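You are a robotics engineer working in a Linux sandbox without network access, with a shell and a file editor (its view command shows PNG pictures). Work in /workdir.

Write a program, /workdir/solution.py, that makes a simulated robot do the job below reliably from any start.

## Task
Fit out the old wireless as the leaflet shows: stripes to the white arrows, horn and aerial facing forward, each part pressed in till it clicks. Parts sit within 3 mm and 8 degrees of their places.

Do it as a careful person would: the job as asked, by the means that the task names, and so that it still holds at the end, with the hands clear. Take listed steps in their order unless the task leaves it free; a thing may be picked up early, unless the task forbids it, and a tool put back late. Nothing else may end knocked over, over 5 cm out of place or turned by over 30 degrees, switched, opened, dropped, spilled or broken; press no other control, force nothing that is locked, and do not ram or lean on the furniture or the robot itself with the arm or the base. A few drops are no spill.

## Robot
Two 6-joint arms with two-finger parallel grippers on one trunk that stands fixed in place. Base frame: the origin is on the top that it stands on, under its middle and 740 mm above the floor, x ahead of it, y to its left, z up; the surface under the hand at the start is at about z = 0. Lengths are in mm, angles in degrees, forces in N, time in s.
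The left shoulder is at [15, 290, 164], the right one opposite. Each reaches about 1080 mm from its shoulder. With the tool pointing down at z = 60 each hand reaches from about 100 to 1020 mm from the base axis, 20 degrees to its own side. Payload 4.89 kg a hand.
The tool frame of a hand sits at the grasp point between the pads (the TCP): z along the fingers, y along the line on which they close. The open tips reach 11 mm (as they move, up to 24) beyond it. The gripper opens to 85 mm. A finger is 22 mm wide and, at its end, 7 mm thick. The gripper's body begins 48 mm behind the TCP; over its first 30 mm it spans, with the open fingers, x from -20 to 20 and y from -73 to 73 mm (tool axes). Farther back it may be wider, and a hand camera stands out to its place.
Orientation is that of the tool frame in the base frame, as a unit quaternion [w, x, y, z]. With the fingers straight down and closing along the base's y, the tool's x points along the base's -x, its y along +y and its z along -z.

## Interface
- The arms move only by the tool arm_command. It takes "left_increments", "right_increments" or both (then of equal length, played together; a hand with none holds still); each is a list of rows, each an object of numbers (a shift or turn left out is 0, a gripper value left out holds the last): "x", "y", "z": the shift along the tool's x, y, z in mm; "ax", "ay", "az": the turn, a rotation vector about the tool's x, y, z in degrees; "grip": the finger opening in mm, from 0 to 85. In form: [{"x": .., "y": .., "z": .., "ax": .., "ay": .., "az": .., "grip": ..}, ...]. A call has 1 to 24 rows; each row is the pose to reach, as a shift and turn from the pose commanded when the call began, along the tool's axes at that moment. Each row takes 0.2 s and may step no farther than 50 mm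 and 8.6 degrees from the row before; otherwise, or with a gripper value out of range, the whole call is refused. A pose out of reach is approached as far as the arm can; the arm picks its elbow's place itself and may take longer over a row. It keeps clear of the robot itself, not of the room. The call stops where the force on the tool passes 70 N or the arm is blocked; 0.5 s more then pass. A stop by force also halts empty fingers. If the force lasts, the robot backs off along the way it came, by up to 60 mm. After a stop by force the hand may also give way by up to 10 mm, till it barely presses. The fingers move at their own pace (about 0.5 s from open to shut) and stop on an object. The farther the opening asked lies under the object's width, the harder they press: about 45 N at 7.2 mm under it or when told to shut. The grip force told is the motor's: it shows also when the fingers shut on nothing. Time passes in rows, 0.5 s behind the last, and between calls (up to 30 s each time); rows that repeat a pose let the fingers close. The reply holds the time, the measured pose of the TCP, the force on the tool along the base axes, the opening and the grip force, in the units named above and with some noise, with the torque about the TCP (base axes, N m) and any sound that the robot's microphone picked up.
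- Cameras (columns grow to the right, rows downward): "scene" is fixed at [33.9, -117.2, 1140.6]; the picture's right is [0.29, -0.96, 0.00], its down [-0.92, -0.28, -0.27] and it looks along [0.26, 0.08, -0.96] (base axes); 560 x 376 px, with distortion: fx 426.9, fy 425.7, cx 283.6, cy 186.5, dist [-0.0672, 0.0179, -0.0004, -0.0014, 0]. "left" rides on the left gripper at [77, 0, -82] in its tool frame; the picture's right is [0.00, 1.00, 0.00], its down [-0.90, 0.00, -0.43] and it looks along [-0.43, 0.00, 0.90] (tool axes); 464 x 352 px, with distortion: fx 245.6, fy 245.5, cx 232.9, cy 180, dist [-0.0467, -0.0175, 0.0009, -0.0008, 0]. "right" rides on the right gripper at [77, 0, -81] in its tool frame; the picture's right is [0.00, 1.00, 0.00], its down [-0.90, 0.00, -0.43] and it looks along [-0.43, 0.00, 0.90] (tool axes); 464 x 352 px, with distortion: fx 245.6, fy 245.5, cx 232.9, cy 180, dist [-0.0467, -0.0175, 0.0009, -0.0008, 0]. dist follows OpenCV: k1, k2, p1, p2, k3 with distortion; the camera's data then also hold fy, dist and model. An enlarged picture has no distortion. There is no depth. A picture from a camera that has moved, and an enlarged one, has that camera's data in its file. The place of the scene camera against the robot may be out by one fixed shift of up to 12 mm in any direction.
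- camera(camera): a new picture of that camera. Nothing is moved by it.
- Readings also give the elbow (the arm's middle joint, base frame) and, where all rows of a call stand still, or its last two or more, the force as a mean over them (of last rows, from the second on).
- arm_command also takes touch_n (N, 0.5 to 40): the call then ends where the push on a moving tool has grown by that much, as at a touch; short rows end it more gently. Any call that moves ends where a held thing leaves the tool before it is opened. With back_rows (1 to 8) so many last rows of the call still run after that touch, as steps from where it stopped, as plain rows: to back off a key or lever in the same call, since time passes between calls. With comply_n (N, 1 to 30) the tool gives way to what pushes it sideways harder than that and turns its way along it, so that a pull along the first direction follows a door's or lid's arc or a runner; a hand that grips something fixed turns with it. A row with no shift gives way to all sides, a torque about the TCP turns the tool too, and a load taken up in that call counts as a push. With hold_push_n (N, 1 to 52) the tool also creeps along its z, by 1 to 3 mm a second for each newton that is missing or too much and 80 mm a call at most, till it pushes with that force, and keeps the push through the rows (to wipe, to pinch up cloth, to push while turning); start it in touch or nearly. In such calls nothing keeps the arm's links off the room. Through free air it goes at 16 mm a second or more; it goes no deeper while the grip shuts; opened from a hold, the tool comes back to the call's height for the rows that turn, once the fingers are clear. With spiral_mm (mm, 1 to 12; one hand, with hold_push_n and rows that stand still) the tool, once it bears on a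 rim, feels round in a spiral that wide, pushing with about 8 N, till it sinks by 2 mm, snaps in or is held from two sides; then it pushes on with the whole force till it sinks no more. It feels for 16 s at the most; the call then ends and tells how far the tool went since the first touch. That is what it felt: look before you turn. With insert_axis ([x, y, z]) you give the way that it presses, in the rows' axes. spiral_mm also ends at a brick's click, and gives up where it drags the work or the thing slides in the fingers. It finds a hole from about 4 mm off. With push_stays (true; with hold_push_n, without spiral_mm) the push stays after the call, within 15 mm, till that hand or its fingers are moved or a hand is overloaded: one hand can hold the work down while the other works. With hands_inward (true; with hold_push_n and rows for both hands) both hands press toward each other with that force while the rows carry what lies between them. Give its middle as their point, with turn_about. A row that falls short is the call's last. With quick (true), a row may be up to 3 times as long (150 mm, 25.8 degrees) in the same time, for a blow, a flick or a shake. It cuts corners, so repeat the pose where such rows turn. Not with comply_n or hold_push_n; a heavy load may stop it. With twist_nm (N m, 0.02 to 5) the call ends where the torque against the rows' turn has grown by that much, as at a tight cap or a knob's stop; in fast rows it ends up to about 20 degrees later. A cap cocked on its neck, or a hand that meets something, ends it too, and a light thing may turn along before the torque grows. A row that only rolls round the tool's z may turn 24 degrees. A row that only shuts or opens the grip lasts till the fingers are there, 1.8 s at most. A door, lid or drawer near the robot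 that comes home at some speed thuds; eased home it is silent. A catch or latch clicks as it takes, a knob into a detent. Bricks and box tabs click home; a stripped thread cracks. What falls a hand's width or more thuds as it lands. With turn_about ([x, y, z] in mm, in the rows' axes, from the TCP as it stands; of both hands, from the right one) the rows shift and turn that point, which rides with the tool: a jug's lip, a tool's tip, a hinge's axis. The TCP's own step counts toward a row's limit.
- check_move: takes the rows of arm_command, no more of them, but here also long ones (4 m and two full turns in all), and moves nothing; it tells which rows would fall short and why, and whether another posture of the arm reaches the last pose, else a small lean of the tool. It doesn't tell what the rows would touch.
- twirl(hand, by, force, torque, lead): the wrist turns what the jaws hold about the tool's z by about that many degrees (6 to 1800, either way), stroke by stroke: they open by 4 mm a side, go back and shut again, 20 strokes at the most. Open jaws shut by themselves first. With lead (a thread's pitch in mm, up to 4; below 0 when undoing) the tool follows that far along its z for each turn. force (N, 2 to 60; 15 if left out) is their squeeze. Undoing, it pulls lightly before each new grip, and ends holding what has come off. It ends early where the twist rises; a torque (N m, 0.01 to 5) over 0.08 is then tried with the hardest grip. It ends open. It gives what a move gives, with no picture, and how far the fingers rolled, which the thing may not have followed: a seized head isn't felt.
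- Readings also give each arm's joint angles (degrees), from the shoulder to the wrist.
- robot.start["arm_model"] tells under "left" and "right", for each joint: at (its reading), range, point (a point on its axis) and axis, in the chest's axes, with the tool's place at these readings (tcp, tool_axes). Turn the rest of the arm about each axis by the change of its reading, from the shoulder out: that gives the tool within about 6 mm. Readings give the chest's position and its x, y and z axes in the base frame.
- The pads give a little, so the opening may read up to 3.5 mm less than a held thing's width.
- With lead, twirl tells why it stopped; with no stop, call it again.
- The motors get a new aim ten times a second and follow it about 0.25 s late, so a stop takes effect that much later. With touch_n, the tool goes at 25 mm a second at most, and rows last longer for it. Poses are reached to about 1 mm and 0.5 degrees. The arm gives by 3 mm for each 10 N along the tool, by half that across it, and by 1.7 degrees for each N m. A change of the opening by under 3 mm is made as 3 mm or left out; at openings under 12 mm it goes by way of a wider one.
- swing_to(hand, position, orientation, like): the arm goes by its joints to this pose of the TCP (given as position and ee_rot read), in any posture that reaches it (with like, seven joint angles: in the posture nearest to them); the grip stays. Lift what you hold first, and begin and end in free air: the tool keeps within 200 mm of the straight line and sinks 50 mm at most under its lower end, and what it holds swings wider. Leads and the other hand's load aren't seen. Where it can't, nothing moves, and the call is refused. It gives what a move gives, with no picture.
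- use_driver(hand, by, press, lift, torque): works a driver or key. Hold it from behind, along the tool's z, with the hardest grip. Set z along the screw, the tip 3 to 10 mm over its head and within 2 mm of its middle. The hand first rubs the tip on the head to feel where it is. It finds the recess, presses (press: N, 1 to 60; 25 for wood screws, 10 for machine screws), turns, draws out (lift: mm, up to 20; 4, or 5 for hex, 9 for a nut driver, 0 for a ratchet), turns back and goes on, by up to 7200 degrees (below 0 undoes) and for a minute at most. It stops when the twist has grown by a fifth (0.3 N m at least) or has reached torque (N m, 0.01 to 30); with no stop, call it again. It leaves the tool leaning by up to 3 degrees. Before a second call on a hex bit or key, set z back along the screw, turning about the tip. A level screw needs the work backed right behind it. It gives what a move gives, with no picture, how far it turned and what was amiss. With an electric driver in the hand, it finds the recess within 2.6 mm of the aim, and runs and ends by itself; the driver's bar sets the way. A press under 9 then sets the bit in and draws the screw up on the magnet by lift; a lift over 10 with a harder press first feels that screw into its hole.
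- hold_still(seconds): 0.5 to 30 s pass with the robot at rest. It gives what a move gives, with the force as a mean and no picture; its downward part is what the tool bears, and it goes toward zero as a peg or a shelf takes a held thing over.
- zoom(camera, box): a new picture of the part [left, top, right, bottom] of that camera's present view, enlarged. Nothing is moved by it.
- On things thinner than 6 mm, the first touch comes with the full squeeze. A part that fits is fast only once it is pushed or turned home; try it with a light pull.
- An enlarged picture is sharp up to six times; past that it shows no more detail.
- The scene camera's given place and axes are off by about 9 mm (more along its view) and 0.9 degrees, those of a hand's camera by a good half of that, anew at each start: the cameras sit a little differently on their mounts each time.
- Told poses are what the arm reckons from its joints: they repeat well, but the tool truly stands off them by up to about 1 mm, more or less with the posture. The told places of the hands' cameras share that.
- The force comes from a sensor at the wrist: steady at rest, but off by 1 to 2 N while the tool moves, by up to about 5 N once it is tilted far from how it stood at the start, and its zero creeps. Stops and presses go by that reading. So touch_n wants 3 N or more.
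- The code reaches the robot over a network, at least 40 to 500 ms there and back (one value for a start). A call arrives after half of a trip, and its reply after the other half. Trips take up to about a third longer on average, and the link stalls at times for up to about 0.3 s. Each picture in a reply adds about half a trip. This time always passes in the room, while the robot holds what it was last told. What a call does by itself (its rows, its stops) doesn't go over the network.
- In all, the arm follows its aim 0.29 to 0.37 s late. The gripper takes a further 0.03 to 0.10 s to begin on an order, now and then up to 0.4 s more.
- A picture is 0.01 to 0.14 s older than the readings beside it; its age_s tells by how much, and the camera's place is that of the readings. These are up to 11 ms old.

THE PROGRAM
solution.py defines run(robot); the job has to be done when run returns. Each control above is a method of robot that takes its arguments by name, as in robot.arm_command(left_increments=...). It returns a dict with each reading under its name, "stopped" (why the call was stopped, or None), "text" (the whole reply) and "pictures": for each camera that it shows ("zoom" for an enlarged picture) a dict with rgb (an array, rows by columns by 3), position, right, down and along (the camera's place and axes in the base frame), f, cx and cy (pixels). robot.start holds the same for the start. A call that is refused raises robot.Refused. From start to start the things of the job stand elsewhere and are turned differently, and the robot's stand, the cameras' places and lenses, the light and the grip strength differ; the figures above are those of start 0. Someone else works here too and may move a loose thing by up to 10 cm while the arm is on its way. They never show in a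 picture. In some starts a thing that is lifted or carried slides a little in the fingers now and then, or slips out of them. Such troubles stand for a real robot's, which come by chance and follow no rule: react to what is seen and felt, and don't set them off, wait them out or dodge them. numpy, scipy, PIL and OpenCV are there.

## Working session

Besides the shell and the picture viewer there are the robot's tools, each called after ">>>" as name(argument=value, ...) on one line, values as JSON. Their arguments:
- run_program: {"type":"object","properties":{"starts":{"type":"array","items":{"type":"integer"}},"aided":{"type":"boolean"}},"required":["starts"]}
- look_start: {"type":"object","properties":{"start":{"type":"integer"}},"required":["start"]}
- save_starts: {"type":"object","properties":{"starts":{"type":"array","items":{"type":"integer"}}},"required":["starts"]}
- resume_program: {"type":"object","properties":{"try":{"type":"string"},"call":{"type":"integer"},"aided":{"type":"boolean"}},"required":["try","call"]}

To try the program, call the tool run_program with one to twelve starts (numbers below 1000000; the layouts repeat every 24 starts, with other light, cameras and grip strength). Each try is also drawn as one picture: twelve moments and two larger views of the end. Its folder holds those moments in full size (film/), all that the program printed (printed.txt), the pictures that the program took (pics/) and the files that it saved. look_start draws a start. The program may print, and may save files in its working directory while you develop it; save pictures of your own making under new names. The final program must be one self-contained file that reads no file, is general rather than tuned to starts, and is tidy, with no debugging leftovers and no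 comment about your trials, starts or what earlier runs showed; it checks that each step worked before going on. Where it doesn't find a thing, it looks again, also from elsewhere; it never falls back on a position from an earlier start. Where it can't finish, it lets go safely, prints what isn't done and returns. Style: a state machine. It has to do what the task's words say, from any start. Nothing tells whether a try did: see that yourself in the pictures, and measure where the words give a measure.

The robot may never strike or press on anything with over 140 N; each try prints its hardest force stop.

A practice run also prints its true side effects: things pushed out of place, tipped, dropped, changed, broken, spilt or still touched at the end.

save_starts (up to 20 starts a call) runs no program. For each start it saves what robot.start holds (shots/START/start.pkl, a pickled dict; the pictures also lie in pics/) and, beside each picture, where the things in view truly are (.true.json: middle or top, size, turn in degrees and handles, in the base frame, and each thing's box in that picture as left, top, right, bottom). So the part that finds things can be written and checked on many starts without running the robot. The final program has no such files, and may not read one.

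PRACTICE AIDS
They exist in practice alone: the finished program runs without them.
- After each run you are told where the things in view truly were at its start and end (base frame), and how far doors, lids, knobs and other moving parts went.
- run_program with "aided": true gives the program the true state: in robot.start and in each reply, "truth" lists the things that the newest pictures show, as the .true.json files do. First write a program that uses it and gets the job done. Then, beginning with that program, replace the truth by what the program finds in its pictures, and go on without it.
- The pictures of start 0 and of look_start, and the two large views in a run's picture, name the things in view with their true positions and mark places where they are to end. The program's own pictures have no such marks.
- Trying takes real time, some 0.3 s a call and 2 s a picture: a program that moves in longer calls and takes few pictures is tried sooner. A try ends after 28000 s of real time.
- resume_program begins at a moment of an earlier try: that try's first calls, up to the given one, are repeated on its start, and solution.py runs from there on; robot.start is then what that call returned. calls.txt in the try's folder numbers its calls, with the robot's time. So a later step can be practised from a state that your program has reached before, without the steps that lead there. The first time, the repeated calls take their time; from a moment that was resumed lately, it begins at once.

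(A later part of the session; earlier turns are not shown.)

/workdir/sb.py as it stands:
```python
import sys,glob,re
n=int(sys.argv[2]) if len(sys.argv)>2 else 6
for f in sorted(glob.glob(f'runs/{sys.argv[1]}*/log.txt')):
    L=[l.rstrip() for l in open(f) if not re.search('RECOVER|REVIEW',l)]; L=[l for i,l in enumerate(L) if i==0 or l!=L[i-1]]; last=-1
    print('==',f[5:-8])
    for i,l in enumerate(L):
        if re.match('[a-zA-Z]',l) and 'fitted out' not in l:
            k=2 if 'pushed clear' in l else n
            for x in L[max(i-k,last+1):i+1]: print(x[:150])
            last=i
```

>>> run_program(starts=[71,63,64,60,62,68,48,51])

```text
start 71: the program ran to its end; ended at 1701 s after 971 calls; force stops 0; side effects: none; picture: runs/024_start71/film.png
truly, at the start (base frame, mm): wireless set middle [257.0, 10.0, 47.0], turned -3.0 degrees; radio valve middle [430.0, 240.0, 63.0], turned -65.0 degrees; radio valve middle [355.0, 320.0, 63.0], turned -110.0 degrees; radio valve middle [208.0, 317.0, 27.0], turned 15.0 degrees; output valve middle [299.0, 360.0, 27.0], turned 77.0 degrees; plug-in coil middle [201.0, -425.0, 20.0], turned 3.0 degrees; plug-in coil middle [329.0, -432.0, 55.0], turned -88.0 degrees; plug-in coil middle [325.0, -282.0, 58.0], turned -88.0 degrees; small knob middle [396.0, -250.0, 23.0], turned 87.0 degrees; large tuning knob middle [281.0, -481.0, 20.0], turned -18.0 degrees; small knob middle [220.0, -348.0, 23.0], turned 10.0 degrees; loudspeaker horn middle [140.0, 225.0, 41.0], turned 42.0 degrees; frame aerial middle [427.0, -355.0, 110.0], turned -68.0 degrees; blue t-shirt middle [602.0, -4.0, 32.0], its own corners (two of the hem, then the upper outer ends) [[681.0, 0.0, 1.0], [609.0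, -8.0, 1.0], [553.0, 94.0, 1.0], [657.0, -81.0, 1.0]], the middle of its top edge [518.0, 18.0, 5.0], 20% lying open; leaflet middle [598.0, -368.0, 133.0], turned -88.0 degrees; coil board middle [327.0, -357.0, 18.0], turned -88.0 degrees
truly, at the end (base frame, mm): wireless set middle [257.0, 10.0, 47.0], turned -3.0 degrees; radio valve middle [287.0, 67.0, 109.0], turned -3.0 degrees; radio valve middle [235.0, 70.0, 109.0], turned -3.0 degrees; radio valve middle [183.0, 73.0, 109.0], turned -3.0 degrees; output valve middle [339.0, 64.0, 109.0], turned -3.0 degrees; plug-in coil middle [167.0, 16.0, 97.0], turned 175.0 degrees; plug-in coil middle [257.0, 10.0, 101.0], turned 177.0 degrees; plug-in coil middle [347.0, 5.0, 105.0], turned -4.0 degrees; small knob middle [154.0, -42.0, 83.0], turned -3.0 degrees; large tuning knob middle [254.0, -48.0, 83.0], turned -4.0 degrees; small knob middle [354.0, -54.0, 83.0], turned -3.0 degrees; loudspeaker horn middle [124.0, 88.0, 159.0], turned -3.0 degrees; frame aerial middle [399.0, 60.0, 168.0], turned -3.0 degrees
MB 441 cpu 474 sim 1701.2 calls 971 setbacks [0, 1, 1, 0, 2, 0, 0, 0, 0, 0, 0, 0] fitted 12

start 63: the program ran to its end; ended at 1577 s after 906 calls; force stops 0; side effects: none; picture: runs/024_start63/film.png
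truly, at the start (base frame, mm): wireless set middle [269.0, 35.0, 47.0], turned 175.0 degrees; radio valve middle [276.0, 368.0, 27.0], turned -108.0 degrees; radio valve middle [363.0, 282.0, 28.0], turned -76.0 degrees; radio valve middle [494.0, 402.0, 15.0], turned -7.0 degrees; output valve middle [247.0, 439.0, 27.0], turned -4.0 degrees; plug-in coil middle [333.0, -245.0, 51.0], turned -84.0 degrees; plug-in coil middle [341.0, -319.0, 55.0], turned -84.0 degrees; plug-in coil middle [324.0, -170.0, 58.0], turned -84.0 degrees; small knob middle [204.0, -145.0, 23.0], turned 97.0 degrees; large tuning knob middle [224.0, -381.0, 20.0], turned 120.0 degrees; small knob middle [243.0, -255.0, 23.0], turned -84.0 degrees; loudspeaker horn middle [170.0, 331.0, 48.0], turned -15.0 degrees; frame aerial middle [432.0, -234.0, 110.0], turned -64.0 degrees; leaflet middle [601.0, -257.0, 133.0], turned -91.0 degrees; coil board middle [333.0, -245.0, 18.0], turned -84.0 degrees; blue t-shirt middle [602.0, 96.0, 32.0], its own corners (two of the hem, then the upper outer ends) [[681.0, 100.0, 1.0], [609.0, 92.0, 1.0], [553.0, 194.0, 1.0], [657.0, 19.0, 1.0]], the middle of its top edge [518.0, 118.0, 5.0], 20% lying open
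truly, at the end (base frame, mm): wireless set middle [268.0, 35.0, 47.0], turned 175.0 degrees; radio valve middle [341.0, -29.0, 109.0], turned 174.0 degrees; radio valve middle [289.0, -24.0, 109.0], turned 175.0 degrees; radio valve middle [237.0, -20.0, 109.0], turned 175.0 degrees; output valve middle [186.0, -16.0, 109.0], turned 174.0 degrees; plug-in coil middle [358.0, 28.0, 97.0], turned -4.0 degrees; plug-in coil middle [268.0, 35.0, 101.0], turned -4.0 degrees; plug-in coil middle [178.0, 43.0, 105.0], turned 177.0 degrees; small knob middle [173.0, 102.0, 83.0], turned 173.0 degrees; large tuning knob middle [273.0, 93.0, 83.0], turned 175.0 degrees; small knob middle [373.0, 85.0, 83.0], turned 175.0 degrees; loudspeaker horn middle [400.0, -46.0, 159.0], turned 175.0 degrees; frame aerial middle [126.0, -11.0, 168.0], turned 176.0 degrees
MB 428 cpu 216 sim 1577.3 calls 906 setbacks [0, 1, 1, 0, 0, 0, 0, 0, 0, 0, 2, 0] fitted 12

start 64: the program ran to its end; ended at 1917 s after 883 calls; force stops 0; side effects: none; picture: runs/024_start64/film.png
truly, at the start (base frame, mm): wireless set middle [256.0, 94.0, 47.0], turned 177.0 degrees; radio valve middle [384.0, 301.0, 27.0], turned 5.0 degrees; radio valve middle [546.0, 362.0, 15.0], turned -179.0 degrees; radio valve middle [299.0, 369.0, 27.0], turned 149.0 degrees; output valve middle [258.0, 422.0, 27.0], turned 106.0 degrees; plug-in coil middle [225.0, -299.0, 20.0], turned 23.0 degrees; plug-in coil middle [330.0, -325.0, 55.0], turned -90.0 degrees; plug-in coil middle [330.0, -175.0, 58.0], turned -90.0 degrees; small knob middle [212.0, -153.0, 23.0], turned -99.0 degrees; large tuning knob middle [249.0, -363.0, 23.0], turned 125.0 degrees; small knob middle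 [336.0, -108.0, 11.0], turned 136.0 degrees; loudspeaker horn middle [184.0, 297.0, 51.0], turned -97.0 degrees; frame aerial middle [430.0, -250.0, 110.0], turned -70.0 degrees; leaflet middle [594.0, -265.0, 133.0], turned -93.0 degrees; blue t-shirt middle [602.0, 96.0, 32.0], its own corners (two of the hem, then the upper outer ends) [[681.0, 100.0, 1.0], [609.0, 92.0, 1.0], [553.0, 194.0, 1.0], [657.0, 19.0, 1.0]], the middle of its top edge [518.0, 118.0, 5.0], 20% lying open; coil board middle [330.0, -250.0, 18.0], turned -90.0 degrees
truly, at the end (base frame, mm): wireless set middle [256.0, 94.0, 47.0], turned 177.0 degrees; radio valve middle [227.0, 38.0, 109.0], turned 176.0 degrees; radio valve middle [279.0, 35.0, 109.0], turned 177.0 degrees; radio valve middle [331.0, 33.0, 109.0], turned 177.0 degrees; output valve middle [175.0, 40.0, 109.0], turned 177.0 degrees; plug-in coil middle [346.0, 90.0, 97.0], turned -4.0 degrees; plug-in coil middle [256.0, 94.0, 101.0], turned -3.0 degrees; plug-in coil middle [166.0, 98.0, 105.0], turned 178.0 degrees; small knob middle [159.0, 157.0, 83.0], turned 177.0 degrees; large tuning knob middle [259.0, 152.0, 83.0], turned 177.0 degrees; small knob middle [358.0, 148.0, 83.0], turned 177.0 degrees; loudspeaker horn middle [390.0, 18.0, 159.0], turned 177.0 degrees; frame aerial middle [115.0, 43.0, 168.0], turned 177.0 degrees
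MB 398 cpu 204 sim 1916.6 calls 883 setbacks [0, 1, 0, 0, 0, 0, 0, 0, 1, 0, 0, 0] fitted 12

start 60: the program ran to its end; ended at 1604 s after 884 calls; force stops 0; side effects: none; picture: runs/024_start60/film.png
truly, at the start (base frame, mm): wireless set middle [320.0, 82.0, 47.0], turned 176.0 degrees; radio valve middle [298.0, 338.0, 28.0], turned -154.0 degrees; radio valve middle [200.0, 422.0, 27.0], turned -67.0 degrees; radio valve middle [402.0, 447.0, 63.0], turned -69.0 degrees; output valve middle [266.0, 431.0, 27.0], turned 121.0 degrees; plug-in coil middle [323.0, -108.0, 8.0], turned -96.0 degrees; plug-in coil middle [326.0, -326.0, 55.0], turned -90.0 degrees; plug-in coil middle [327.0, -176.0, 58.0], turned -90.0 degrees; small knob middle [287.0, -196.0, 23.0], turned -175.0 degrees; small knob middle [236.0, -106.0, 11.0], turned 177.0 degrees; loudspeaker horn middle [346.0, 352.0, 49.0], turned -48.0 degrees; frame aerial middle [426.0, -252.0, 110.0], turned -70.0 degrees; leaflet middle [599.0, -259.0, 133.0], turned -92.0 degrees; blue t-shirt middle [602.0, 95.0, 32.0], its own corners (two of the hem, then the upper outer ends) [[681.0, 100.0, 1.0], [609.0, 91.0, 1.0], [553.0, 194.0, 1.0], [657.0, 19.0, 1.0]], the middle of its top edge [518.0, 118.0, 5.0], 20% lying open; coil board middle [326.0, -251.0, 18.0], turned -90.0 degrees
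truly, at the end (base frame, mm): wireless set middle [321.0, 81.0, 47.0], turned 176.0 degrees; radio valve middle [291.0, 25.0, 109.0], turned 176.0 degrees; radio valve middle [394.0, 18.0, 109.0], turned 176.0 degrees; radio valve middle [342.0, 21.0, 109.0], turned 176.0 degrees; output valve middle [239.0, 29.0, 109.0], turned 175.0 degrees; plug-in coil middle [410.0, 75.0, 97.0], turned 175.0 degrees; plug-in coil middle [321.0, 81.0, 101.0], turned -4.0 degrees; plug-in coil middle [231.0, 87.0, 105.0], turned -3.0 degrees; small knob middle [225.0, 146.0, 83.0], turned 175.0 degrees; large tuning knob middle [325.0, 139.0, 83.0], turned 176.0 degrees; small knob middle [424.0, 132.0, 83.0], turned 176.0 degrees; loudspeaker horn middle [453.0, 1.0, 159.0], turned 176.0 degrees; frame aerial middle [179.0, 33.0, 168.0], turned 176.0 degrees
MB 445 cpu 198 sim 1604.4 calls 884 setbacks [0, 0, 0, 1, 1, 0, 0, 0, 0, 0, 0, 0] fitted 12

start 62: the program ran to its end; ended at 1377 s after 805 calls; force stops 0; side effects: none; picture: runs/024_start62/film.png
truly, at the start (base frame, mm): wireless set middle [265.0, 33.0, 47.0], turned -17.0 degrees; radio valve middle [553.0, 278.0, 16.0], turned 136.0 degrees; radio valve middle [415.0, 283.0, 28.0], turned -80.0 degrees; radio valve middle [433.0, 419.0, 63.0], turned -80.0 degrees; output valve middle [311.0, 340.0, 28.0], turned 147.0 degrees; plug-in coil middle [330.0, -250.0, 51.0], turned -90.0 degrees; plug-in coil middle [330.0, -325.0, 55.0], turned -90.0 degrees; plug-in coil middle [330.0, -175.0, 58.0], turned -90.0 degrees; small knob middle [283.0, -165.0, 23.0], turned 66.0 degrees; large tuning knob middle [193.0, -244.0, 23.0], turned -19.0 degrees; small knob middle [427.0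, -164.0, 23.0], turned 90.0 degrees; loudspeaker horn middle [243.0, 442.0, 32.0], turned 102.0 degrees; frame aerial middle [430.0, -250.0, 110.0], turned -70.0 degrees; leaflet middle [596.0, -254.0, 133.0], turned -87.0 degrees; coil board middle [330.0, -250.0, 18.0], turned -90.0 degrees; blue t-shirt middle [602.0, 96.0, 32.0], its own corners (two of the hem, then the upper outer ends) [[681.0, 100.0, 1.0], [609.0, 92.0, 1.0], [553.0, 194.0, 1.0], [657.0, 19.0, 1.0]], the middle of its top edge [518.0, 118.0, 5.0], 20% lying open
truly, at the end (base frame, mm): wireless set middle [265.0, 33.0, 47.0], turned -17.0 degrees; radio valve middle [207.0, 111.0, 109.0], turned -16.0 degrees; radio valve middle [307.0, 81.0, 109.0], turned -16.0 degrees; radio valve middle [257.0, 96.0, 109.0], turned -16.0 degrees; output valve middle [356.0, 66.0, 109.0], turned -16.0 degrees; plug-in coil middle [179.0, 59.0, 97.0], turned 164.0 degrees; plug-in coil middle [265.0, 33.0, 101.0], turned -19.0 degrees; plug-in coil middle [351.0, 7.0, 105.0], turned -18.0 degrees; small knob middle [343.0, -51.0, 83.0], turned -18.0 degrees; large tuning knob middle [248.0, -22.0, 83.0], turned -17.0 degrees; small knob middle [152.0, 7.0, 83.0], turned -17.0 degrees; loudspeaker horn middle [153.0, 140.0, 159.0], turned -16.0 degrees; frame aerial middle [414.0, 48.0, 168.0], turned -17.0 degrees
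MB 423 cpu 192 sim 1376.7 calls 805 setbacks [1, 0, 0, 0, 0, 0, 0, 0, 0, 0, 0, 0] fitted 12

start 68: the program ran to its end; ended at 1606 s after 752 calls; force stops 0; side effects: none; picture: runs/024_start68/film.png
truly, at the start (base frame, mm): wireless set middle [291.0, -34.0, 47.0], turned 176.0 degrees; radio valve middle [416.0, 191.0, 27.0], turned -141.0 degrees; radio valve middle [230.0, 338.0, 27.0], turned -98.0 degrees; radio valve middle [299.0, 355.0, 27.0], turned -177.0 degrees; output valve middle [323.0, 199.0, 27.0], turned 42.0 degrees; plug-in coil middle [351.0, -173.0, 8.0], turned -57.0 degrees; plug-in coil middle [330.0, -425.0, 55.0], turned -90.0 degrees; plug-in coil middle [330.0, -275.0, 58.0], turned -90.0 degrees; small knob middle [452.0, -204.0, 11.0], turned -169.0 degrees; large tuning knob middle [247.0, -444.0, 23.0], turned 57.0 degrees; small knob middle [210.0, -345.0, 23.0], turned 179.0 degrees; loudspeaker horn middle [145.0, 236.0, 41.0], turned 136.0 degrees; frame aerial middle [430.0, -350.0, 110.0], turned -70.0 degrees; leaflet middle [594.0, -358.0, 133.0], turned -89.0 degrees; blue t-shirt middle [602.0, -5.0, 32.0], its own corners (two of the hem, then the upper outer ends) [[681.0, 0.0, 1.0], [609.0, -9.0, 1.0], [553.0, 94.0, 1.0], [657.0, -81.0, 1.0]], the middle of its top edge [518.0, 18.0, 5.0], 20% lying open; coil board middle [330.0, -350.0, 18.0], turned -90.0 degrees
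truly, at the end (base frame, mm): wireless set middle [290.0, -34.0, 47.0], turned 176.0 degrees; radio valve middle [313.0, -93.0, 109.0], turned 176.0 degrees; radio valve middle [364.0, -97.0, 109.0], turned 176.0 degrees; radio valve middle [261.0, -90.0, 109.0], turned 175.0 degrees; output valve middle [209.0, -86.0, 109.0], turned 176.0 degrees; plug-in coil middle [380.0, -40.0, 97.0], turned -3.0 degrees; plug-in coil middle [290.0, -34.0, 101.0], turned -3.0 degrees; plug-in coil middle [201.0, -28.0, 105.0], turned -3.0 degrees; small knob middle [394.0, 18.0, 83.0], turned 175.0 degrees; large tuning knob middle [294.0, 24.0, 83.0], turned 177.0 degrees; small knob middle [194.0, 31.0, 83.0], turned 177.0 degrees; loudspeaker horn middle [424.0, -113.0, 159.0], turned 177.0 degrees; frame aerial middle [149.0, -82.0, 168.0], turned 177.0 degrees
MB 427 cpu 190 sim 1605.6 calls 752 setbacks [0, 0, 0, 0, 0, 0, 0, 0, 0, 0, 0, 0] fitted 12

start 48: the program ran to its end; ended at 1349 s after 788 calls; force stops 0; side effects: none; picture: runs/024_start48/film.png
truly, at the start (base frame, mm): wireless set middle [353.0, 71.0, 47.0], turned 81.0 degrees; radio valve middle [478.0, 288.0, 22.0], turned 59.0 degrees; radio valve middle [388.0, 437.0, 27.0], turned -26.0 degrees; radio valve middle [233.0, 433.0, 27.0], turned 101.0 degrees; output valve middle [302.0, 401.0, 27.0], turned -39.0 degrees; plug-in coil middle [394.0, -142.0, 20.0], turned 22.0 degrees; plug-in coil middle [330.0, -325.0, 55.0], turned -90.0 degrees; plug-in coil middle [330.0, -175.0, 58.0], turned -90.0 degrees; small knob middle [290.0, -236.0, 23.0], turned -3.0 degrees; large tuning knob middle [181.0, -324.0, 20.0], turned 120.0 degrees; loudspeaker horn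 middle [345.0, 306.0, 34.0], turned -90.0 degrees; frame aerial middle [430.0, -250.0, 110.0], turned -70.0 degrees; blue t-shirt middle [602.0, 95.0, 32.0], its own corners (two of the hem, then the upper outer ends) [[681.0, 100.0, 1.0], [609.0, 91.0, 1.0], [553.0, 194.0, 1.0], [657.0, 19.0, 1.0]], the middle of its top edge [518.0, 118.0, 5.0], 20% lying open; leaflet middle [596.0, -267.0, 133.0], turned -88.0 degrees
truly, at the end (base frame, mm): wireless set middle [353.0, 71.0, 47.0], turned 81.0 degrees; radio valve middle [300.0, 106.0, 109.0], turned 82.0 degrees; radio valve middle [291.0, 54.0, 109.0], turned 81.0 degrees; radio valve middle [283.0, 3.0, 109.0], turned 80.0 degrees; output valve middle [308.0, 157.0, 109.0], turned 80.0 degrees; plug-in coil middle [339.0, -18.0, 97.0], turned -99.0 degrees; plug-in coil middle [353.0, 71.0, 101.0], turned -100.0 degrees; plug-in coil middle [367.0, 160.0, 105.0], turned -100.0 degrees; small knob middle [394.0, -37.0, 83.0], turned 80.0 degrees; large tuning knob middle [410.0, 62.0, 83.0], turned 81.0 degrees; small knob middle [426.0, 161.0, 83.0], turned 80.0 degrees; loudspeaker horn middle [262.0, -54.0, 159.0], turned 81.0 degrees; frame aerial middle [317.0, 216.0, 168.0], turned 82.0 degrees
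MB 445 cpu 194 sim 1349.4 calls 788 setbacks [0, 0, 0, 0, 0, 0, 0, 0, 0, 0, 0, 0] fitted 12

start 51: the program ran to its end; ended at 1373 s after 823 calls; force stops 0; side effects: none; picture: runs/024_start51/film.png
truly, at the start (base frame, mm): wireless set middle [297.0, 58.0, 47.0], turned 10.0 degrees; radio valve middle [419.0, 253.0, 23.0], turned 144.0 degrees; radio valve middle [332.0, 317.0, 28.0], turned -10.0 degrees; radio valve middle [445.0, 416.0, 63.0], turned -82.0 degrees; output valve middle [260.0, 461.0, 27.0], turned -146.0 degrees; plug-in coil middle [288.0, -215.0, 20.0], turned 170.0 degrees; plug-in coil middle [315.0, -332.0, 55.0], turned -99.0 degrees; plug-in coil middle [338.0, -184.0, 58.0], turned -99.0 degrees; small knob middle [208.0, -215.0, 23.0], turned 175.0 degrees; large tuning knob middle [267.0, -319.0, 23.0], turned 88.0 degrees; small knob middle [433.0, -147.0, 18.0], turned 6.0 degrees; loudspeaker horn middle [198.0, 329.0, 51.0], turned -146.0 degrees; frame aerial middle [425.0, -273.0, 110.0], turned -79.0 degrees; blue t-shirt middle [602.0, 96.0, 32.0], its own corners (two of the hem, then the upper outer ends) [[681.0, 100.0, 1.0], [609.0, 92.0, 1.0], [553.0, 194.0, 1.0], [657.0, 19.0, 1.0]], the middle of its top edge [518.0, 118.0, 5.0], 20% lying open; leaflet middle [600.0, -265.0, 133.0], turned -90.0 degrees; valve board middle [344.0, 380.0, 18.0], turned -92.0 degrees
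truly, at the end (base frame, mm): wireless set middle [297.0, 58.0, 47.0], turned 10.0 degrees; radio valve middle [210.0, 101.0, 109.0], turned 10.0 degrees; radio valve middle [262.0, 110.0, 109.0], turned 10.0 degrees; radio valve middle [313.0, 120.0, 109.0], turned 10.0 degrees; output valve middle [364.0, 129.0, 109.0], turned 8.0 degrees; plug-in coil middle [209.0, 42.0, 97.0], turned -171.0 degrees; plug-in coil middle [297.0, 58.0, 101.0], turned 11.0 degrees; plug-in coil middle [386.0, 74.0, 105.0], turned 10.0 degrees; small knob middle [209.0, -17.0, 83.0], turned 10.0 degrees; large tuning knob middle [308.0, 1.0, 83.0], turned 11.0 degrees; small knob middle [406.0, 19.0, 83.0], turned 9.0 degrees; loudspeaker horn middle [149.0, 102.0, 159.0], turned 10.0 degrees; frame aerial middle [423.0, 140.0, 168.0], turned 10.0 degrees
MB 428 cpu 201 sim 1372.7 calls 823 setbacks [0, 0, 0, 0, 1, 0, 0, 0, 0, 1, 0, 0] fitted 12
```

```bash
cd /workdir; python sb.py 024 4 | cut -c1-170; grep -c "short by" runs/024_start*/log.txt; grep -h -B1 -A6 "height 1[89]\.\|height 2[01]\." runs/024_start*/log.txt | grep -A8 -E "w (8|24|21)\.[0-9]" | cut -c1-100 | uniq | head -50
```

```text
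== 024_start48
== 024_start51
   [401] last look d[ 0.1 -0.3 -0.1] r[ 0.4  0.1 -0.2]
     [402] stop:  touch [[0.2, 0.1, 0.9]]
red coil: it had to be pushed clear first
   [637] check q0.55 d[0.  0.2 0.2] r[-0.4  0.1  0.1]
[637 1063s] EXAMINE small knob
   [643] study small knob q0.69 at [ 433. -147.   18.]
[643 1074s] PICK right site 5 depth 17 cost 2.3 lean 35 open 38 w 21.3
small knob: it is no longer where it was
== 024_start60
[372 677s] PICK right site 0 depth 13 cost 4.6 lean 40 open 48 w 43.6
   [380] last look d[-0.   0.1  0.6] r[-0.2 -0.3 -0. ]
   [385] track 1v q0.47 doubt 15 d[-0.6  0.1 -1.3] r[ 0.2  1.1 -0. ]
[385 706s] LAY_DOWN
output valve: it had to be laid down to be taken anew
   [487] last look d[ 1.  -0.3 -0.7] r[ 0.3  0.1 -0.4]
     [488] stop:  touch [[2.0, 0.1, 0.2]]
red coil: it had to be pushed clear first
== 024_start62
   [198] set True [0.  0.3 0.6] -0.01
   [202] set True [-0.1 -0.2 -0.4] 0.0
   [207] track 2v q0.57 doubt 15 d[-0.   0.4 -0. ] r[-0.4  0.1  0.1]
   [215] track 3v q0.60 doubt 15 d[0.  0.1 0.1] r[0.1 0.2 0.2]
radio valve: it cannot be made out in the hand
== 024_start63
   [281] set True [-0.1  0.4  0.1] 0.03
   [284] set True [ 0.1 -0.2 -0. ] -0.03
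   [291] track 2v q0.59 doubt 15 d[-0.4  0.3 -0.8] r[-0.  -0.2  0.3]
   [293] track 3v q0.63 doubt 15 d[ 0.  0. -0.] r[0.1 0.1 1.2]
radio valve: it cannot be made out in the hand
[344 607s] PUSH
   [348] last look d[ 0.2 -0.5 -1.7] r[-1.6  0.2 -0. ]
radio valve: it had to be pushed clear first
[738 1276s] PUSH
   [745] last look d[0.6 0.  0.3] r[ 0.2  0.1 -0.1]
horn: it had to be pushed clear first
   [773] last look d[ 0.4 -0.1 -0.2] r[ 0.1 -0.  -0.1]
     [775] stop:  touch [[-1.5, 1.2, -1.2]]
horn: it had to be pushed clear first
== 024_start64
   [251] stripe doubt 180 views 5 elev -29
   [261] track 2v q0.60 doubt 180 d[ 0.9 -0.2  1.1] r[0.2 0.6 0.4]
   [261] stripe doubt 0 views 2 elev 48
[261 590s] LAY_DOWN
radio valve: it had to be laid down to be taken anew
   [646] check q0.63 d[ 0.1 -0.5  0.4] r[-0.5  0.1 -0.3]
[646 1434s] EXAMINE small knob
   [652] study small knob q0.57 at [ 212. -153.   23.]
[652 1445s] PICK left site 5 depth 16 cost 2.0 lean 0 open 38 w 40.3
small knob: it is no longer where it was
== 024_start68
== 024_start71
   [284] set True [-0.1  0.   0.4] 0.05
   [287] set True [ 0.1  0.  -0.2] 0.01
   [293] track 2v q0.57 doubt 15 d[0.8 0.  0.2] r[ 0.3 -0.3  0.2]
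   [297] track 3v q0.59 doubt 15 d[-0.  0. -0.] r[-0.2  0.3  0.2]
radio valve: it cannot be made out in the hand
   [357] set True [-0.2  0.1  0. ] -0.04
   [360] set True [ 0.3  0.1 -0.2] 0.03
   [365] track 2v q0.53 doubt 15 d[ 1.  -0.3  0.5] r[-0.1 -0.3  0.2]
   [371] track 3v q0.54 doubt 15 d[0.1 0.1 0.1] r[0.  0.1 0.2]
radio valve: it cannot be made out in the hand
   [484] last look d[-0.1  0.2 -0.6] r[-0.3  0.1  0.4]
     [485] stop:  touch [[1.2, -0.5, 1.0]]
red coil: it had to be pushed clear first
   [609] last look d[ 0.7  0.4 -0.9] r[-0.2  0.1  0.6]
   [614] track 1v q0.72  d[ 0.3 -1.1  0.1] r[-0.8 -0.2  0.4]
[614 1038s] HAND_OVER right site 0 depth 10 cost 1.0 lean 15 open 26 w 46.4
     [617] stop:  the held thing left the tool [[-0.2, 1.2, 1.1]]
red coil: it has slipped in the fingers
runs/024_start48/log.txt:0
runs/024_start51/log.txt:0
runs/024_start60/log.txt:0
runs/024_start62/log.txt:0
runs/024_start63/log.txt:2
runs/024_start64/log.txt:0
runs/024_start68/log.txt:0
runs/024_start71/log.txt:0
   [767] height 20.6 off [0.2 0.2] w 24.4
     [769] stop:  touch [[0.1, -1.5, -0.5]]
   [769] height 21.0 off [ 0.6 -0.2] w 24.4
     [771] stop:  touch [[-0.1, -1.3, 1.2]]
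   [771] height 21.0 off [0.3 1.1] w 24.4
     [773] stop:  touch [[-0.1, -1.3, 1.1]]
   [773] height 1.8 off [ 1.2 -0.5] w 24.4
     [774] heard: snap
   [778] check q0.65 d[ 0.3 -1.7 -1.2] r[-0.6  0.2 -0.3] 
--
     [811] stop:  touch [[-0.2, 0.3, 0.5]]
   [811] height 19.1 off [-0.2  0.9] w 8.1
     [813] stop:  touch [[-0.2, 0.2, 1.0]]
   [813] height 0.5 off [1.8 0.2] w 8.1
     [814] heard: snap
   [818] check q0.42 d[-0.4 -0.1 -1.2] r[-0.   0.5 -0.3] 
--
     [831] stop:  touch [[-1.5, 0.1, -0.8]]
   [831] height 18.7 off [ 0.5 -0.5] w 34.0
     [832] stop:  it sank and bears again, or is held from two sides [[-1.2, 0.1, 2.5]]
--
   [870] height 19.7 off [-0.3 -1.3] w 8.0
     [872] stop:  touch [[1.5, 0.2, 0.1]]
   [872] height 19.8 off [-1.4 -0.5] w 8.0
     [874] stop:  touch [[-0.3, -1.0, 0.0]]
   [874] height 1.4 off [ 0.1 -0.2] w 8.0
     [875] heard: snap
   [880] check q0.44 d[ 0.   0.1 -0.4] r[ 0.1 -0.1 -0.3] 
--
     [893] stop:  touch [[-0.2, 1.0, 1.0]]
   [893] height 19.1 off [0.6 0.5] w 8.0
     [895] stop:  touch [[0.0, 0.7, 0.8]]
   [895] height 19.2 off [-0.8  1. ] w 8.0
     [897] stop:  touch [[-0.2, 0.9, 1.4]]
   [897] height 1.0 off [-0.8 -0.5] w 8.0
     [898] heard: snap
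   [902] check q0.56 d[-0.4 -0.6  0.4] r[-0.4 -0.1  0.5] 
--
     [821] stop:  touch [[-0.4, -1.5, 0.3]]
   [821] height 21.8 off [ 0.6 -0.8] w 24.3
     [823] stop:  touch [[-0.5, -1.4, -1.7]]
   [823] height 21.3 off [-1.3 -0. ] w 24.3
     [825] stop:  touch [[0.0, -2.1, 0.6]]
   [825] height 22.2 off [ 0.1 -0.6] w 24.3
     [828] stop:  touch [[0.2, -1.0, -1.5]]
   [828] height 3.5 off [-1.   0.6] w 24.3
--
     [871] stop:  touch [[0.4, 0.2, 0.8]]
   [871] height 19.4 off [-0.7  1.2] w 8.0
     [873] stop:  touch [[0.3, 0.9, 0.6]]
```

View /workdir/runs/024_start71/film.png

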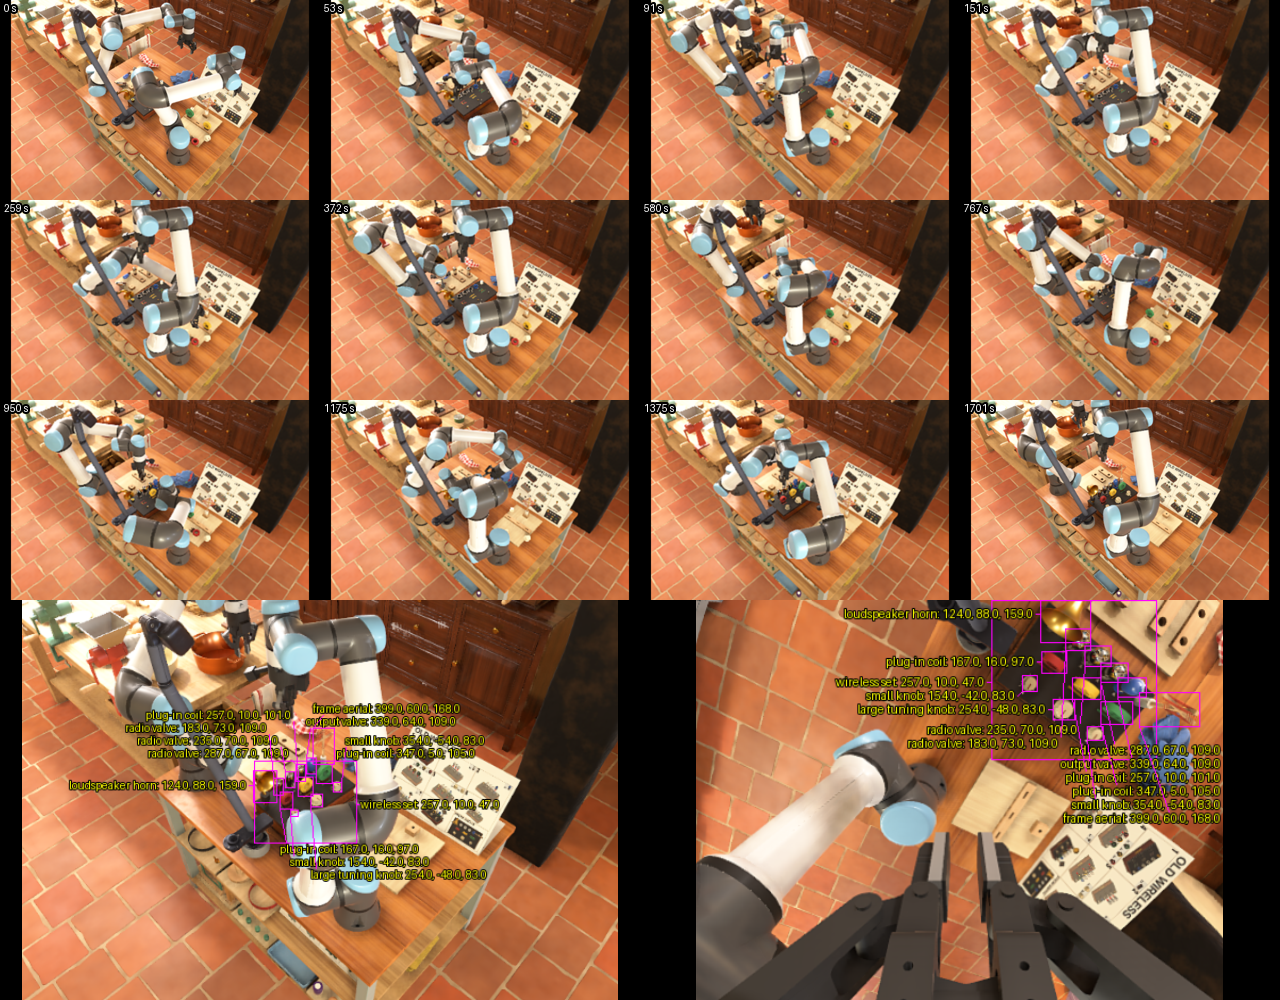

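```bash
cd /workdir && export OMP_NUM_THREADS=1 OPENBLAS_NUM_THREADS=1 && for a in "024_start51 637 680" "024_start64 646 690" "022_start32 685 730" "024_start71 596 665" "024_start63 735 800"; do set -- $a; echo == $1; awk -F'[][]' -v a=$2 -v b=$3 '{split($2,x," "); if (x[1]>=a && x[1]<=b) print}' runs/$1/log.txt | grep -v " set \|height" | cut -c1-190; done; grep "short by" runs/024_start63/log.txt
```

```text
== 024_start51
   [637] check q0.55 d[0.  0.2 0.2] r[-0.4  0.1  0.1] 
[637 1063s] EXAMINE small knob
   [643] study small knob q0.69 at [ 433. -147.   18.] 
[643 1074s] PICK right site 5 depth 17 cost 2.3 lean 35 open 38 w 21.3
[650 1086s] RECOVER 
[651 1088s] EXAMINE small knob
   [657] study small knob q0.02 at [ 433. -139.   27.] 
[657 1095s] SEEK small knob
   [666] find small knob [452. -81.  13.]
[666 1108s] EXAMINE small knob
   [672] study small knob q0.59 at [452. -81.  12.] 
[672 1120s] PICK left site 0 depth 17 cost 1.9 lean 0 open 38 w 31.1
   [679] last look d[-0.   0.6 -0.5] r[-0.3  0.  -0.1] 
== 024_start64
   [646] check q0.63 d[ 0.1 -0.5  0.4] r[-0.5  0.1 -0.3] 
[646 1434s] EXAMINE small knob
   [652] study small knob q0.57 at [ 212. -153.   23.] 
[652 1445s] PICK left site 5 depth 16 cost 2.0 lean 0 open 38 w 40.3
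[659 1461s] RECOVER 
[660 1464s] EXAMINE small knob
   [666] study small knob q0.66 at [ 336. -108.   11.] 
[666 1475s] PICK left site 0 depth 17 cost 2.2 lean 1 open 38 w 37.8
   [670] last look d[-0.4 -0.2  0.2] r[-0.4  0.5 -0.4] 
   [675] track 1v q0.56  d[-0.3  0.8  0.1] r[ 0.2  0.3 -0.1] 
[675 1493s] CARRY left site 0 depth 17 cost 0.9 lean 1 open 30 w 25.3
   [689] track 2v q0.53  d[ 0.1 -0.8 -0.2] r[-0.1  0.3 -0. ] 
[689 1517s] PRESS 
== 022_start32
   [685] check q0.61 d[-0.1  0.5  0.2] r[-0.1  0.1  0.3] 
[685 1114s] EXAMINE small knob
   [691] study small knob q0.62 at [ 241. -249.   24.] 
[691 1124s] PICK left site 5 depth 16 cost 2.0 lean 2 open 38 w 31.3
[695 1130s] RECOVER 
[696 1132s] EXAMINE small knob
   [702] study small knob q0.15 at [ 205. -250.   13.] 
[702 1140s] SEEK small knob
   [713] find small knob [ 231. -339.   24.]
[713 1153s] EXAMINE small knob
   [719] study small knob q0.57 at [ 231. -340.   23.] 
[719 1166s] PICK left site 0 depth 16 cost 2.0 lean 0 open 38 w 38.1
   [723] last look d[0.3 0.  0. ] r[-0.3 -0.1  0. ] 
   [728] track 1v q0.31  d[ 0.1 -0.1 -0.1] r[-0.1 -0.   0. ] 
[728 1181s] SCRUTINISE 
== 024_start71
   [602] study red coil q0.62 at [ 260. -388.   20.] 
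[602 1013s] PICK left site 1 depth 20 cost 5.6 lean 1 open 61 w 21.2
   [609] last look d[ 0.7  0.4 -0.9] r[-0.2  0.1  0.6] 
   [614] track 1v q0.72  d[ 0.3 -1.1  0.1] r[-0.8 -0.2  0.4] 
[614 1038s] HAND_OVER right site 0 depth 10 cost 1.0 lean 15 open 26 w 46.4
     [617] stop:  the held thing left the tool [[-0.2, 1.2, 1.1]]
[617 1044s] RECOVER 
[618 1045s] SEEK red coil
   [638] study red coil q0.61 at [ 299. -345.   28.] 
   [638] find red coil [ 299. -345.   28.]
[638 1082s] EXAMINE red coil
   [646] study red coil q0.67 at [ 299. -345.   28.] 
[646 1095s] PICK left site 1 depth 16 cost 6.6 lean 19 open 61 w 34.0
   [654] last look d[ 0.6 -0.3 -0.6] r[-0.2 -0.1  0.2] 
   [659] track 1v q0.68  d[-1.4 -0.3 -1.4] r[-1.   1.3  1. ] 
[659 1126s] HAND_OVER right site 0 depth 14 cost 1.4 lean 22 open 26 w 47.6
== 024_start63
   [738] study horn q0.55 at [170. 330.  47.] 
[738 1276s] PUSH 
   [745] last look d[0.6 0.  0.3] r[ 0.2  0.1 -0.1] 
[749 1304s] RECOVER 
[750 1306s] REVIEW 
[761 1319s] EXAMINE horn
   [769] study horn q0.54 at [167. 380.  44.] 
[769 1331s] PUSH 
   [773] last look d[ 0.4 -0.1 -0.2] r[ 0.1 -0.  -0.1] 
     [775] stop:  touch [[-1.5, 1.2, -1.2]]
[778 1356s] RECOVER 
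[779 1357s] REVIEW 
[790 1375s] EXAMINE horn
   [796] study horn q0.53 at [176. 421.  47.] 
[796 1383s] PICK right site 0 depth 10 cost 7.5 lean 30 open 45 w 0.0
   [800] last look d[ 0.1  0.2 -0.5] r[-0.2 -0.   0.1] 
     [612] right hand would fall short: row 22, 23 (row 22: the arm would meet the robot's body; short by 4.0 mm and 3.0 degrees; no clear posture reaches the last pose from here; it does with the tool turned by
     [615] right hand would fall short: row 21, 22 (row 21: the arm would meet the robot's body; short by 4.0 mm and 3.0 degrees; no clear posture reaches the last pose from here; it does with the tool turned by
```

```bash
cd /workdir && cat src/a_geom.py src/d_view.py src/j_calib.py
```

```text
from contextlib import contextmanager, suppress
from functools import cached_property
from itertools import compress, product

import cv2
import numpy as np
from scipy import ndimage
from scipy.optimize import least_squares
from scipy.sparse.csgraph import dijkstra
from scipy.spatial import ConvexHull
from scipy.spatial.transform import Rotation

# ---------------------------------------------------------------- poses (4 x 4, mm)

X, Y, Z = np.eye(3)


def pose(rot=None, at=(0, 0, 0)):
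    t = np.eye(4)
    if rot is not None:
        t[:3, :3] = rot
    t[:3, 3] = at
    return t


def shift(x=0.0, y=0.0, z=0.0):
    return pose(at=(x, y, z))


def turn(axis, degrees):
    return pose(Rotation.from_rotvec(np.radians(degrees) * np.asarray(axis, float)).as_matrix())


def inv(t):
    back = np.zeros_like(t)
    back[..., :3, :3] = np.swapaxes(t[..., :3, :3], -1, -2)
    back[..., :3, 3:] = -back[..., :3, :3] @ t[..., :3, 3:]
    back[..., 3, 3] = 1
    return back


def rigid(t):
    """The pose freed of rounding errors, which grow when poses are built on one another."""
    return pose(Rotation.from_matrix(t[:3, :3]).as_matrix(), t[:3, 3])


def nudge(v):
    """The pose for a shift v[:3] and a rotation vector v[3:6] in radians."""
    return pose(Rotation.from_rotvec(v[3:6]).as_matrix(), v[:3])


def apply(t, points):
    return np.asarray(points, float) @ t[:3, :3].T + t[:3, 3]


def unit(v):
    v = np.asarray(v, float)
    return v / np.maximum(np.linalg.norm(v, axis=-1, keepdims=True), 1e-9)


def frame(z, y_hint, at=(0, 0, 0)):
    """The pose with this z axis whose y axis lies nearest to the hint."""
    z = unit(z)
    x = np.cross(y_hint, z)
    if np.linalg.norm(x) < 1e-6:
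        x = np.cross(np.roll(z, 1) * (1, -1, 2), z)
    x = unit(x)
    return pose(np.column_stack([x, np.cross(z, x), z]), at)


def angle(a, b):
    return np.degrees(np.arccos(np.clip((unit(a) * unit(b)).sum(-1), -1, 1)))


def gap(a, b):
    """Distance and angle between two poses."""
    cos = ((a[..., :3, :3] * b[..., :3, :3]).sum((-1, -2)) - 1) / 2
    return np.linalg.norm(a[..., :3, 3] - b[..., :3, 3], axis=-1), np.degrees(np.arccos(np.clip(cos, -1, 1)))


def blend(a, b, share):
    d = inv(a) @ b
    return a @ nudge(np.r_[d[:3, 3], Rotation.from_matrix(d[:3, :3]).as_rotvec()] * share)


def heading(v):
    return np.degrees(np.arctan2(v[1], v[0]))


def wrap(degrees, period=360.0):
    return (degrees + period / 2) % period - period / 2


def slant(bearing, lean):
    """Unit vectors that lean from the vertical toward a bearing."""
    bearing, lean = np.broadcast_arrays(np.radians(bearing), np.radians(lean))
    return np.stack([np.cos(bearing) * np.sin(lean), np.sin(bearing) * np.sin(lean), np.cos(lean)], -1)


# ---------------------------------------------------------------- pictures

class View:
    """A hand camera's picture, free of distortion, with the camera's corrected place."""

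    def __init__(self, picture, hand, robot):
        self.hand, self.robot, self.corrected = hand, robot, False
        self.rgb, self.f = picture["rgb"], float(picture["f"])
        self.centre = np.array([picture["cx"], picture["cy"]]) - 0.5
        if picture.get("dist") is not None:
            lens = np.array([[self.f, 0, self.centre[0]], [0, picture["fy"], self.centre[1]], [0, 0, 1]])
            self.rgb = cv2.undistort(self.rgb, lens, np.asarray(picture["dist"], float))
        self.told = frame(picture["along"], picture["down"], picture["position"])
        self.set_mount(hand.mount)
        self.size = np.array(self.rgb.shape[1::-1])
        self.tone = np.log(cv2.GaussianBlur(self.rgb * hand.gains, (0, 0), 0.7) + 24)

    def set_mount(self, mount):
        self.place = self.told @ mount
        self.eye = self.place[:3, 3]

    def correct(self, change):
        self.place, self.corrected = change @ self.place, True
        self.eye = self.place[:3, 3]

    def wobble(self, hand):
        """How far the view may be off as against this hand."""
        return 0.15 if self.hand is hand else 0.6 if self.corrected else 2.0

    @cached_property
    def odds(self):
        """For each pixel, the chance in 255 that it shows each material."""
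        red, green, blue = np.moveaxis(self.tone, -1, 0)
        odds = np.zeros(red.shape + (len(COLOURS),), np.float32)
        for k, (u0, w0, b0, du, dw, db, common) in enumerate(PALETTE.values()):
            b = ((red + green + blue) / 3 - b0) / db
            u, w = (red - green - u0) / du + 0.5 * b, (green - blue - w0) / dw + 0.4 * b
            odds[..., k] = common / (du * dw * db) * (1 + (b * b + 1.3 * u * u + 1.8 * (w - 0.6 * u) ** 2) / 6) ** -4.5
        odds /= odds.sum(-1, keepdims=True)
        # Thin red lines on a pale ground blur into it, and show only against their surroundings.
        ground = cv2.morphologyEx(self.tone, cv2.MORPH_CLOSE, np.ones((9, 9)))
        dip = ground - self.tone
        streak = np.clip((dip[..., 1] - dip[..., 0] - 0.08) / 0.14, 0, 1) * (dip[..., 2] < 1.25 * dip[..., 1]) * (ground[..., 0] - ground[..., 1] < 0.14)
        glare = np.clip((self.rgb.min(-1) - 200.0) / 30, 0, 1) * (self.rgb.max(-1) > 247)
        for colour, least in (("red", streak), ("cream", glare)):
            odds[..., COLOURS.index(colour)] = np.maximum(odds[..., COLOURS.index(colour)], least)
        # The aerial's red wire turns brown in the shade.
        odds[..., COLOURS.index("wire")] = np.minimum(odds[..., COLOURS.index("red")] + 0.4 * odds[..., COLOURS.index("brown")], 1)
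        return np.rint(255 * odds).astype(np.uint8)

    def chance(self, *colours):
        return self.odds[..., [COLOURS.index(colour) for colour in colours]].sum(-1, np.float32) / 255

    @cached_property
    def open(self):
        """Which pixels the robot leaves free."""
        mask = np.ones(self.rgb.shape[:2], np.uint8)
        for ball in self.robot[self.depth(self.robot[:, :3]) > self.robot[:, 3] + 12]:
            cv2.circle(mask, np.int32(self.pixels(ball[:3])).tolist(), int(ball[3] * self.f / self.depth(ball[:3])), 0, -1)
        return mask

    def beside(self, things):
        """Which pixels the robot and these things leave free."""
        mask = self.open.copy()
        for thing in things:
            if thing.place is not None and self.depth(thing.middle) > 60:
                corners = apply(thing.place, 1.1 * thing.shape.corners - 0.1 * thing.shape.middle)
                cv2.fillConvexPoly(mask, cv2.convexHull(np.int32(self.pixels(corners[self.depth(corners) > 20]))), 0)
        return mask

    def at(self, pixels):
        cells = np.clip(np.rint(pixels), 0, self.size - 1).astype(int)
        return cells[..., 1], cells[..., 0]

    def share(self, pixels, colours):
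        """How much each pixel looks like its colour; in the shade some materials pass for others."""
        cells = self.at(pixels)
        return np.where(colours > 0, (self.odds[(*cells, colours)] + 0.2 * self.odds[(*cells, SHADED[colours])] * (SHADED[colours] > 0)) / 255, 0.4)

    def depth(self, points):
        return (points - self.eye) @ self.place[:3, 2]

    def pixels(self, points):
        local = (points - self.eye) @ self.place[:3, :3]
        return local[..., :2] / np.maximum(local[..., 2:], 1.0) * self.f + self.centre

    def rays(self, pixels):
        flat = (np.asarray(pixels, float) - self.centre) / self.f
        return unit(flat @ self.place[:3, :2].T + self.place[:3, 2])

    def on_level(self, pixels, z):
        rays = self.rays(pixels)
        return self.eye + rays * (z - self.eye[2]) / np.minimum(rays[..., 2:], -0.02)

    def shows(self, pixels, rim=2):
        return ((pixels >= rim) & (pixels <= self.size - 1 - rim)).all(-1)


def sample(image, pixels):
    """Values of an image at a grid (rows, columns, 2) of sub-pixel places."""
    pixels = np.asarray(pixels, np.float32)
    if not pixels.size:
        return np.zeros(pixels.shape[:-1] + image.shape[2:], image.dtype)
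    return cv2.remap(image, pixels[..., 0], pixels[..., 1], cv2.INTER_LINEAR, borderMode=cv2.BORDER_REPLICATE)


def behind_balls(balls, points, eye):
    """Which points lie behind any of these balls as seen from the eye."""
    centres, rays = balls[:, :3] - eye, points - eye
    lengths = np.linalg.norm(rays, axis=1, keepdims=True)
    along = (rays / lengths) @ centres.T
    return (((centres * centres).sum(1) - along ** 2 < balls[:, 3] ** 2) & (along > balls[:, 3] + 10) & (along < lengths)).any(1)


def unhidden(view, points, blockers):
    free = view.shows(view.pixels(points)) & ~behind_balls(view.robot, points, view.eye)
    for shape, place in blockers:
        free[free] = ~shape.hides(place, points[free], view.eye)
    return free


def outline(view, shape, place, blockers=()):
    """The shape's visible edge points, with outward normals in the picture, lengths, colours and kinds."""
    eye = apply(inv(place), view.eye)
    facing = np.einsum("nki,ni->nk", shape.edge_faces, unit(eye - shape.edge_at))
    rim = (facing > 0).sum(1) == 1
    i = np.flatnonzero(rim | (shape.edge_sharp & (facing > 0.12).all(1)))
    points = apply(place, shape.edge_at[i])
    free = unhidden(view, points, [(shape, place), *blockers])
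    i, points = i[free], points[free]
    pixels = view.pixels(points)
    way = view.pixels(points + shape.edge_way[i] @ place[:3, :3].T) - pixels
    normals = unit(way[:, ::-1] * (1, -1))
    inner = view.pixels(points + shape.edge_sides[i, facing[i].argmax(1)] @ place[:3, :3].T) - pixels
    normals *= np.where((inner * normals).sum(1) > 0, -1, 1)[:, None]
    return points, normals, np.linalg.norm(way, axis=1) * view.depth(points) / view.f, shape.edge_colour[i], rim[i]


def novelty(views, target):
    """Rates camera poses by how far they differ from these views in bearing on the target and in attitude."""
    def worth(cameras):
        value = np.ones(len(cameras))
        for view in views:
            sight = angle(cameras[:, :3, 3] - target, view.eye - target)
            value = np.minimum(value, np.minimum(sight, 50) / 75 + np.minimum(gap(cameras, view.place)[1], 90) / 270)
        return 2.5 * value - 0.03 * np.maximum(angle(cameras[:, :3, 3] - target, Z) - 35, 0)
    return worth


def overhead(views, target, up=Z):
    """Rates camera poses that look steeply down on the target, and from elsewhere than these views."""
    def worth(cameras):
        value = -angle(cameras[:, :3, 3] - target, up) / 30
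        for view in views:
            value -= 2 * np.maximum(1 - angle(cameras[:, :3, 3] - target, view.eye - target) / 28, 0)
        return value
    return worth


def locate_set(rig, blockers=()):
    """Searches for the set from above and gives its place."""
    views = []
    for target in ((310, 20, SET_TOP), (310, 120, SET_TOP), (310, -80, SET_TOP), (310, 20, SET_TOP), (400, 20, SET_TOP)):
        views.append(rig.seek_view([h for h in rig.hands if not h.load], target, 290, 380, overhead(views, target), core=120))
        rough, score = search_set(views[-1])
        place, spots = settle_set(views[-1:], rough, blockers, slack=4.0)
        if score > 0.22 and len(spots[0]) >= 12:
            return flat_set(place)
    raise Setback("the set is not to be seen")


def calibrate(rig, place):
    """Measures how both cameras sit on their mounts from the marks on the set; gives the set's exact place."""
    sights, middle = [], place[:3, 3]
    for hand in rig.hands:
        views, good = [], 0
        while good < 6 and len(views) < 10:
            def worth(cameras, side=(-1) ** len(views)):
                sideways = side * (unit(middle - cameras[:, :3, 3]) * cameras[:, :3, 0]).sum(1)
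                return novelty(views, middle)(cameras) + 1.5 * np.minimum(sideways, 0.35)

            views.append(rig.seek_view([hand], middle, 140, 290, worth, core=75))
            seen, spots = settle_set(views[-1:], place, slack=4.0)
            if len(spots[0]) < 25:
                seen, spots = settle_set(views[-1:], search_set(views[-1])[0], slack=4.0)
            if len(spots[0]) >= 20 and gap(seen, place)[1] < 8:
                sights.append((views[-1], spots[0]))
                good += 1
                if good <= 2:
                    place = flat_set(solve_mounts(sights, rig.hands, place))
        if good < 3:
            raise Setback("the set's marks cannot be made out")
        hand.gains = white_balance([view for view, _ in sights if view.hand is hand], place)
    return flat_set(solve_mounts(sights, rig.hands, place))
```

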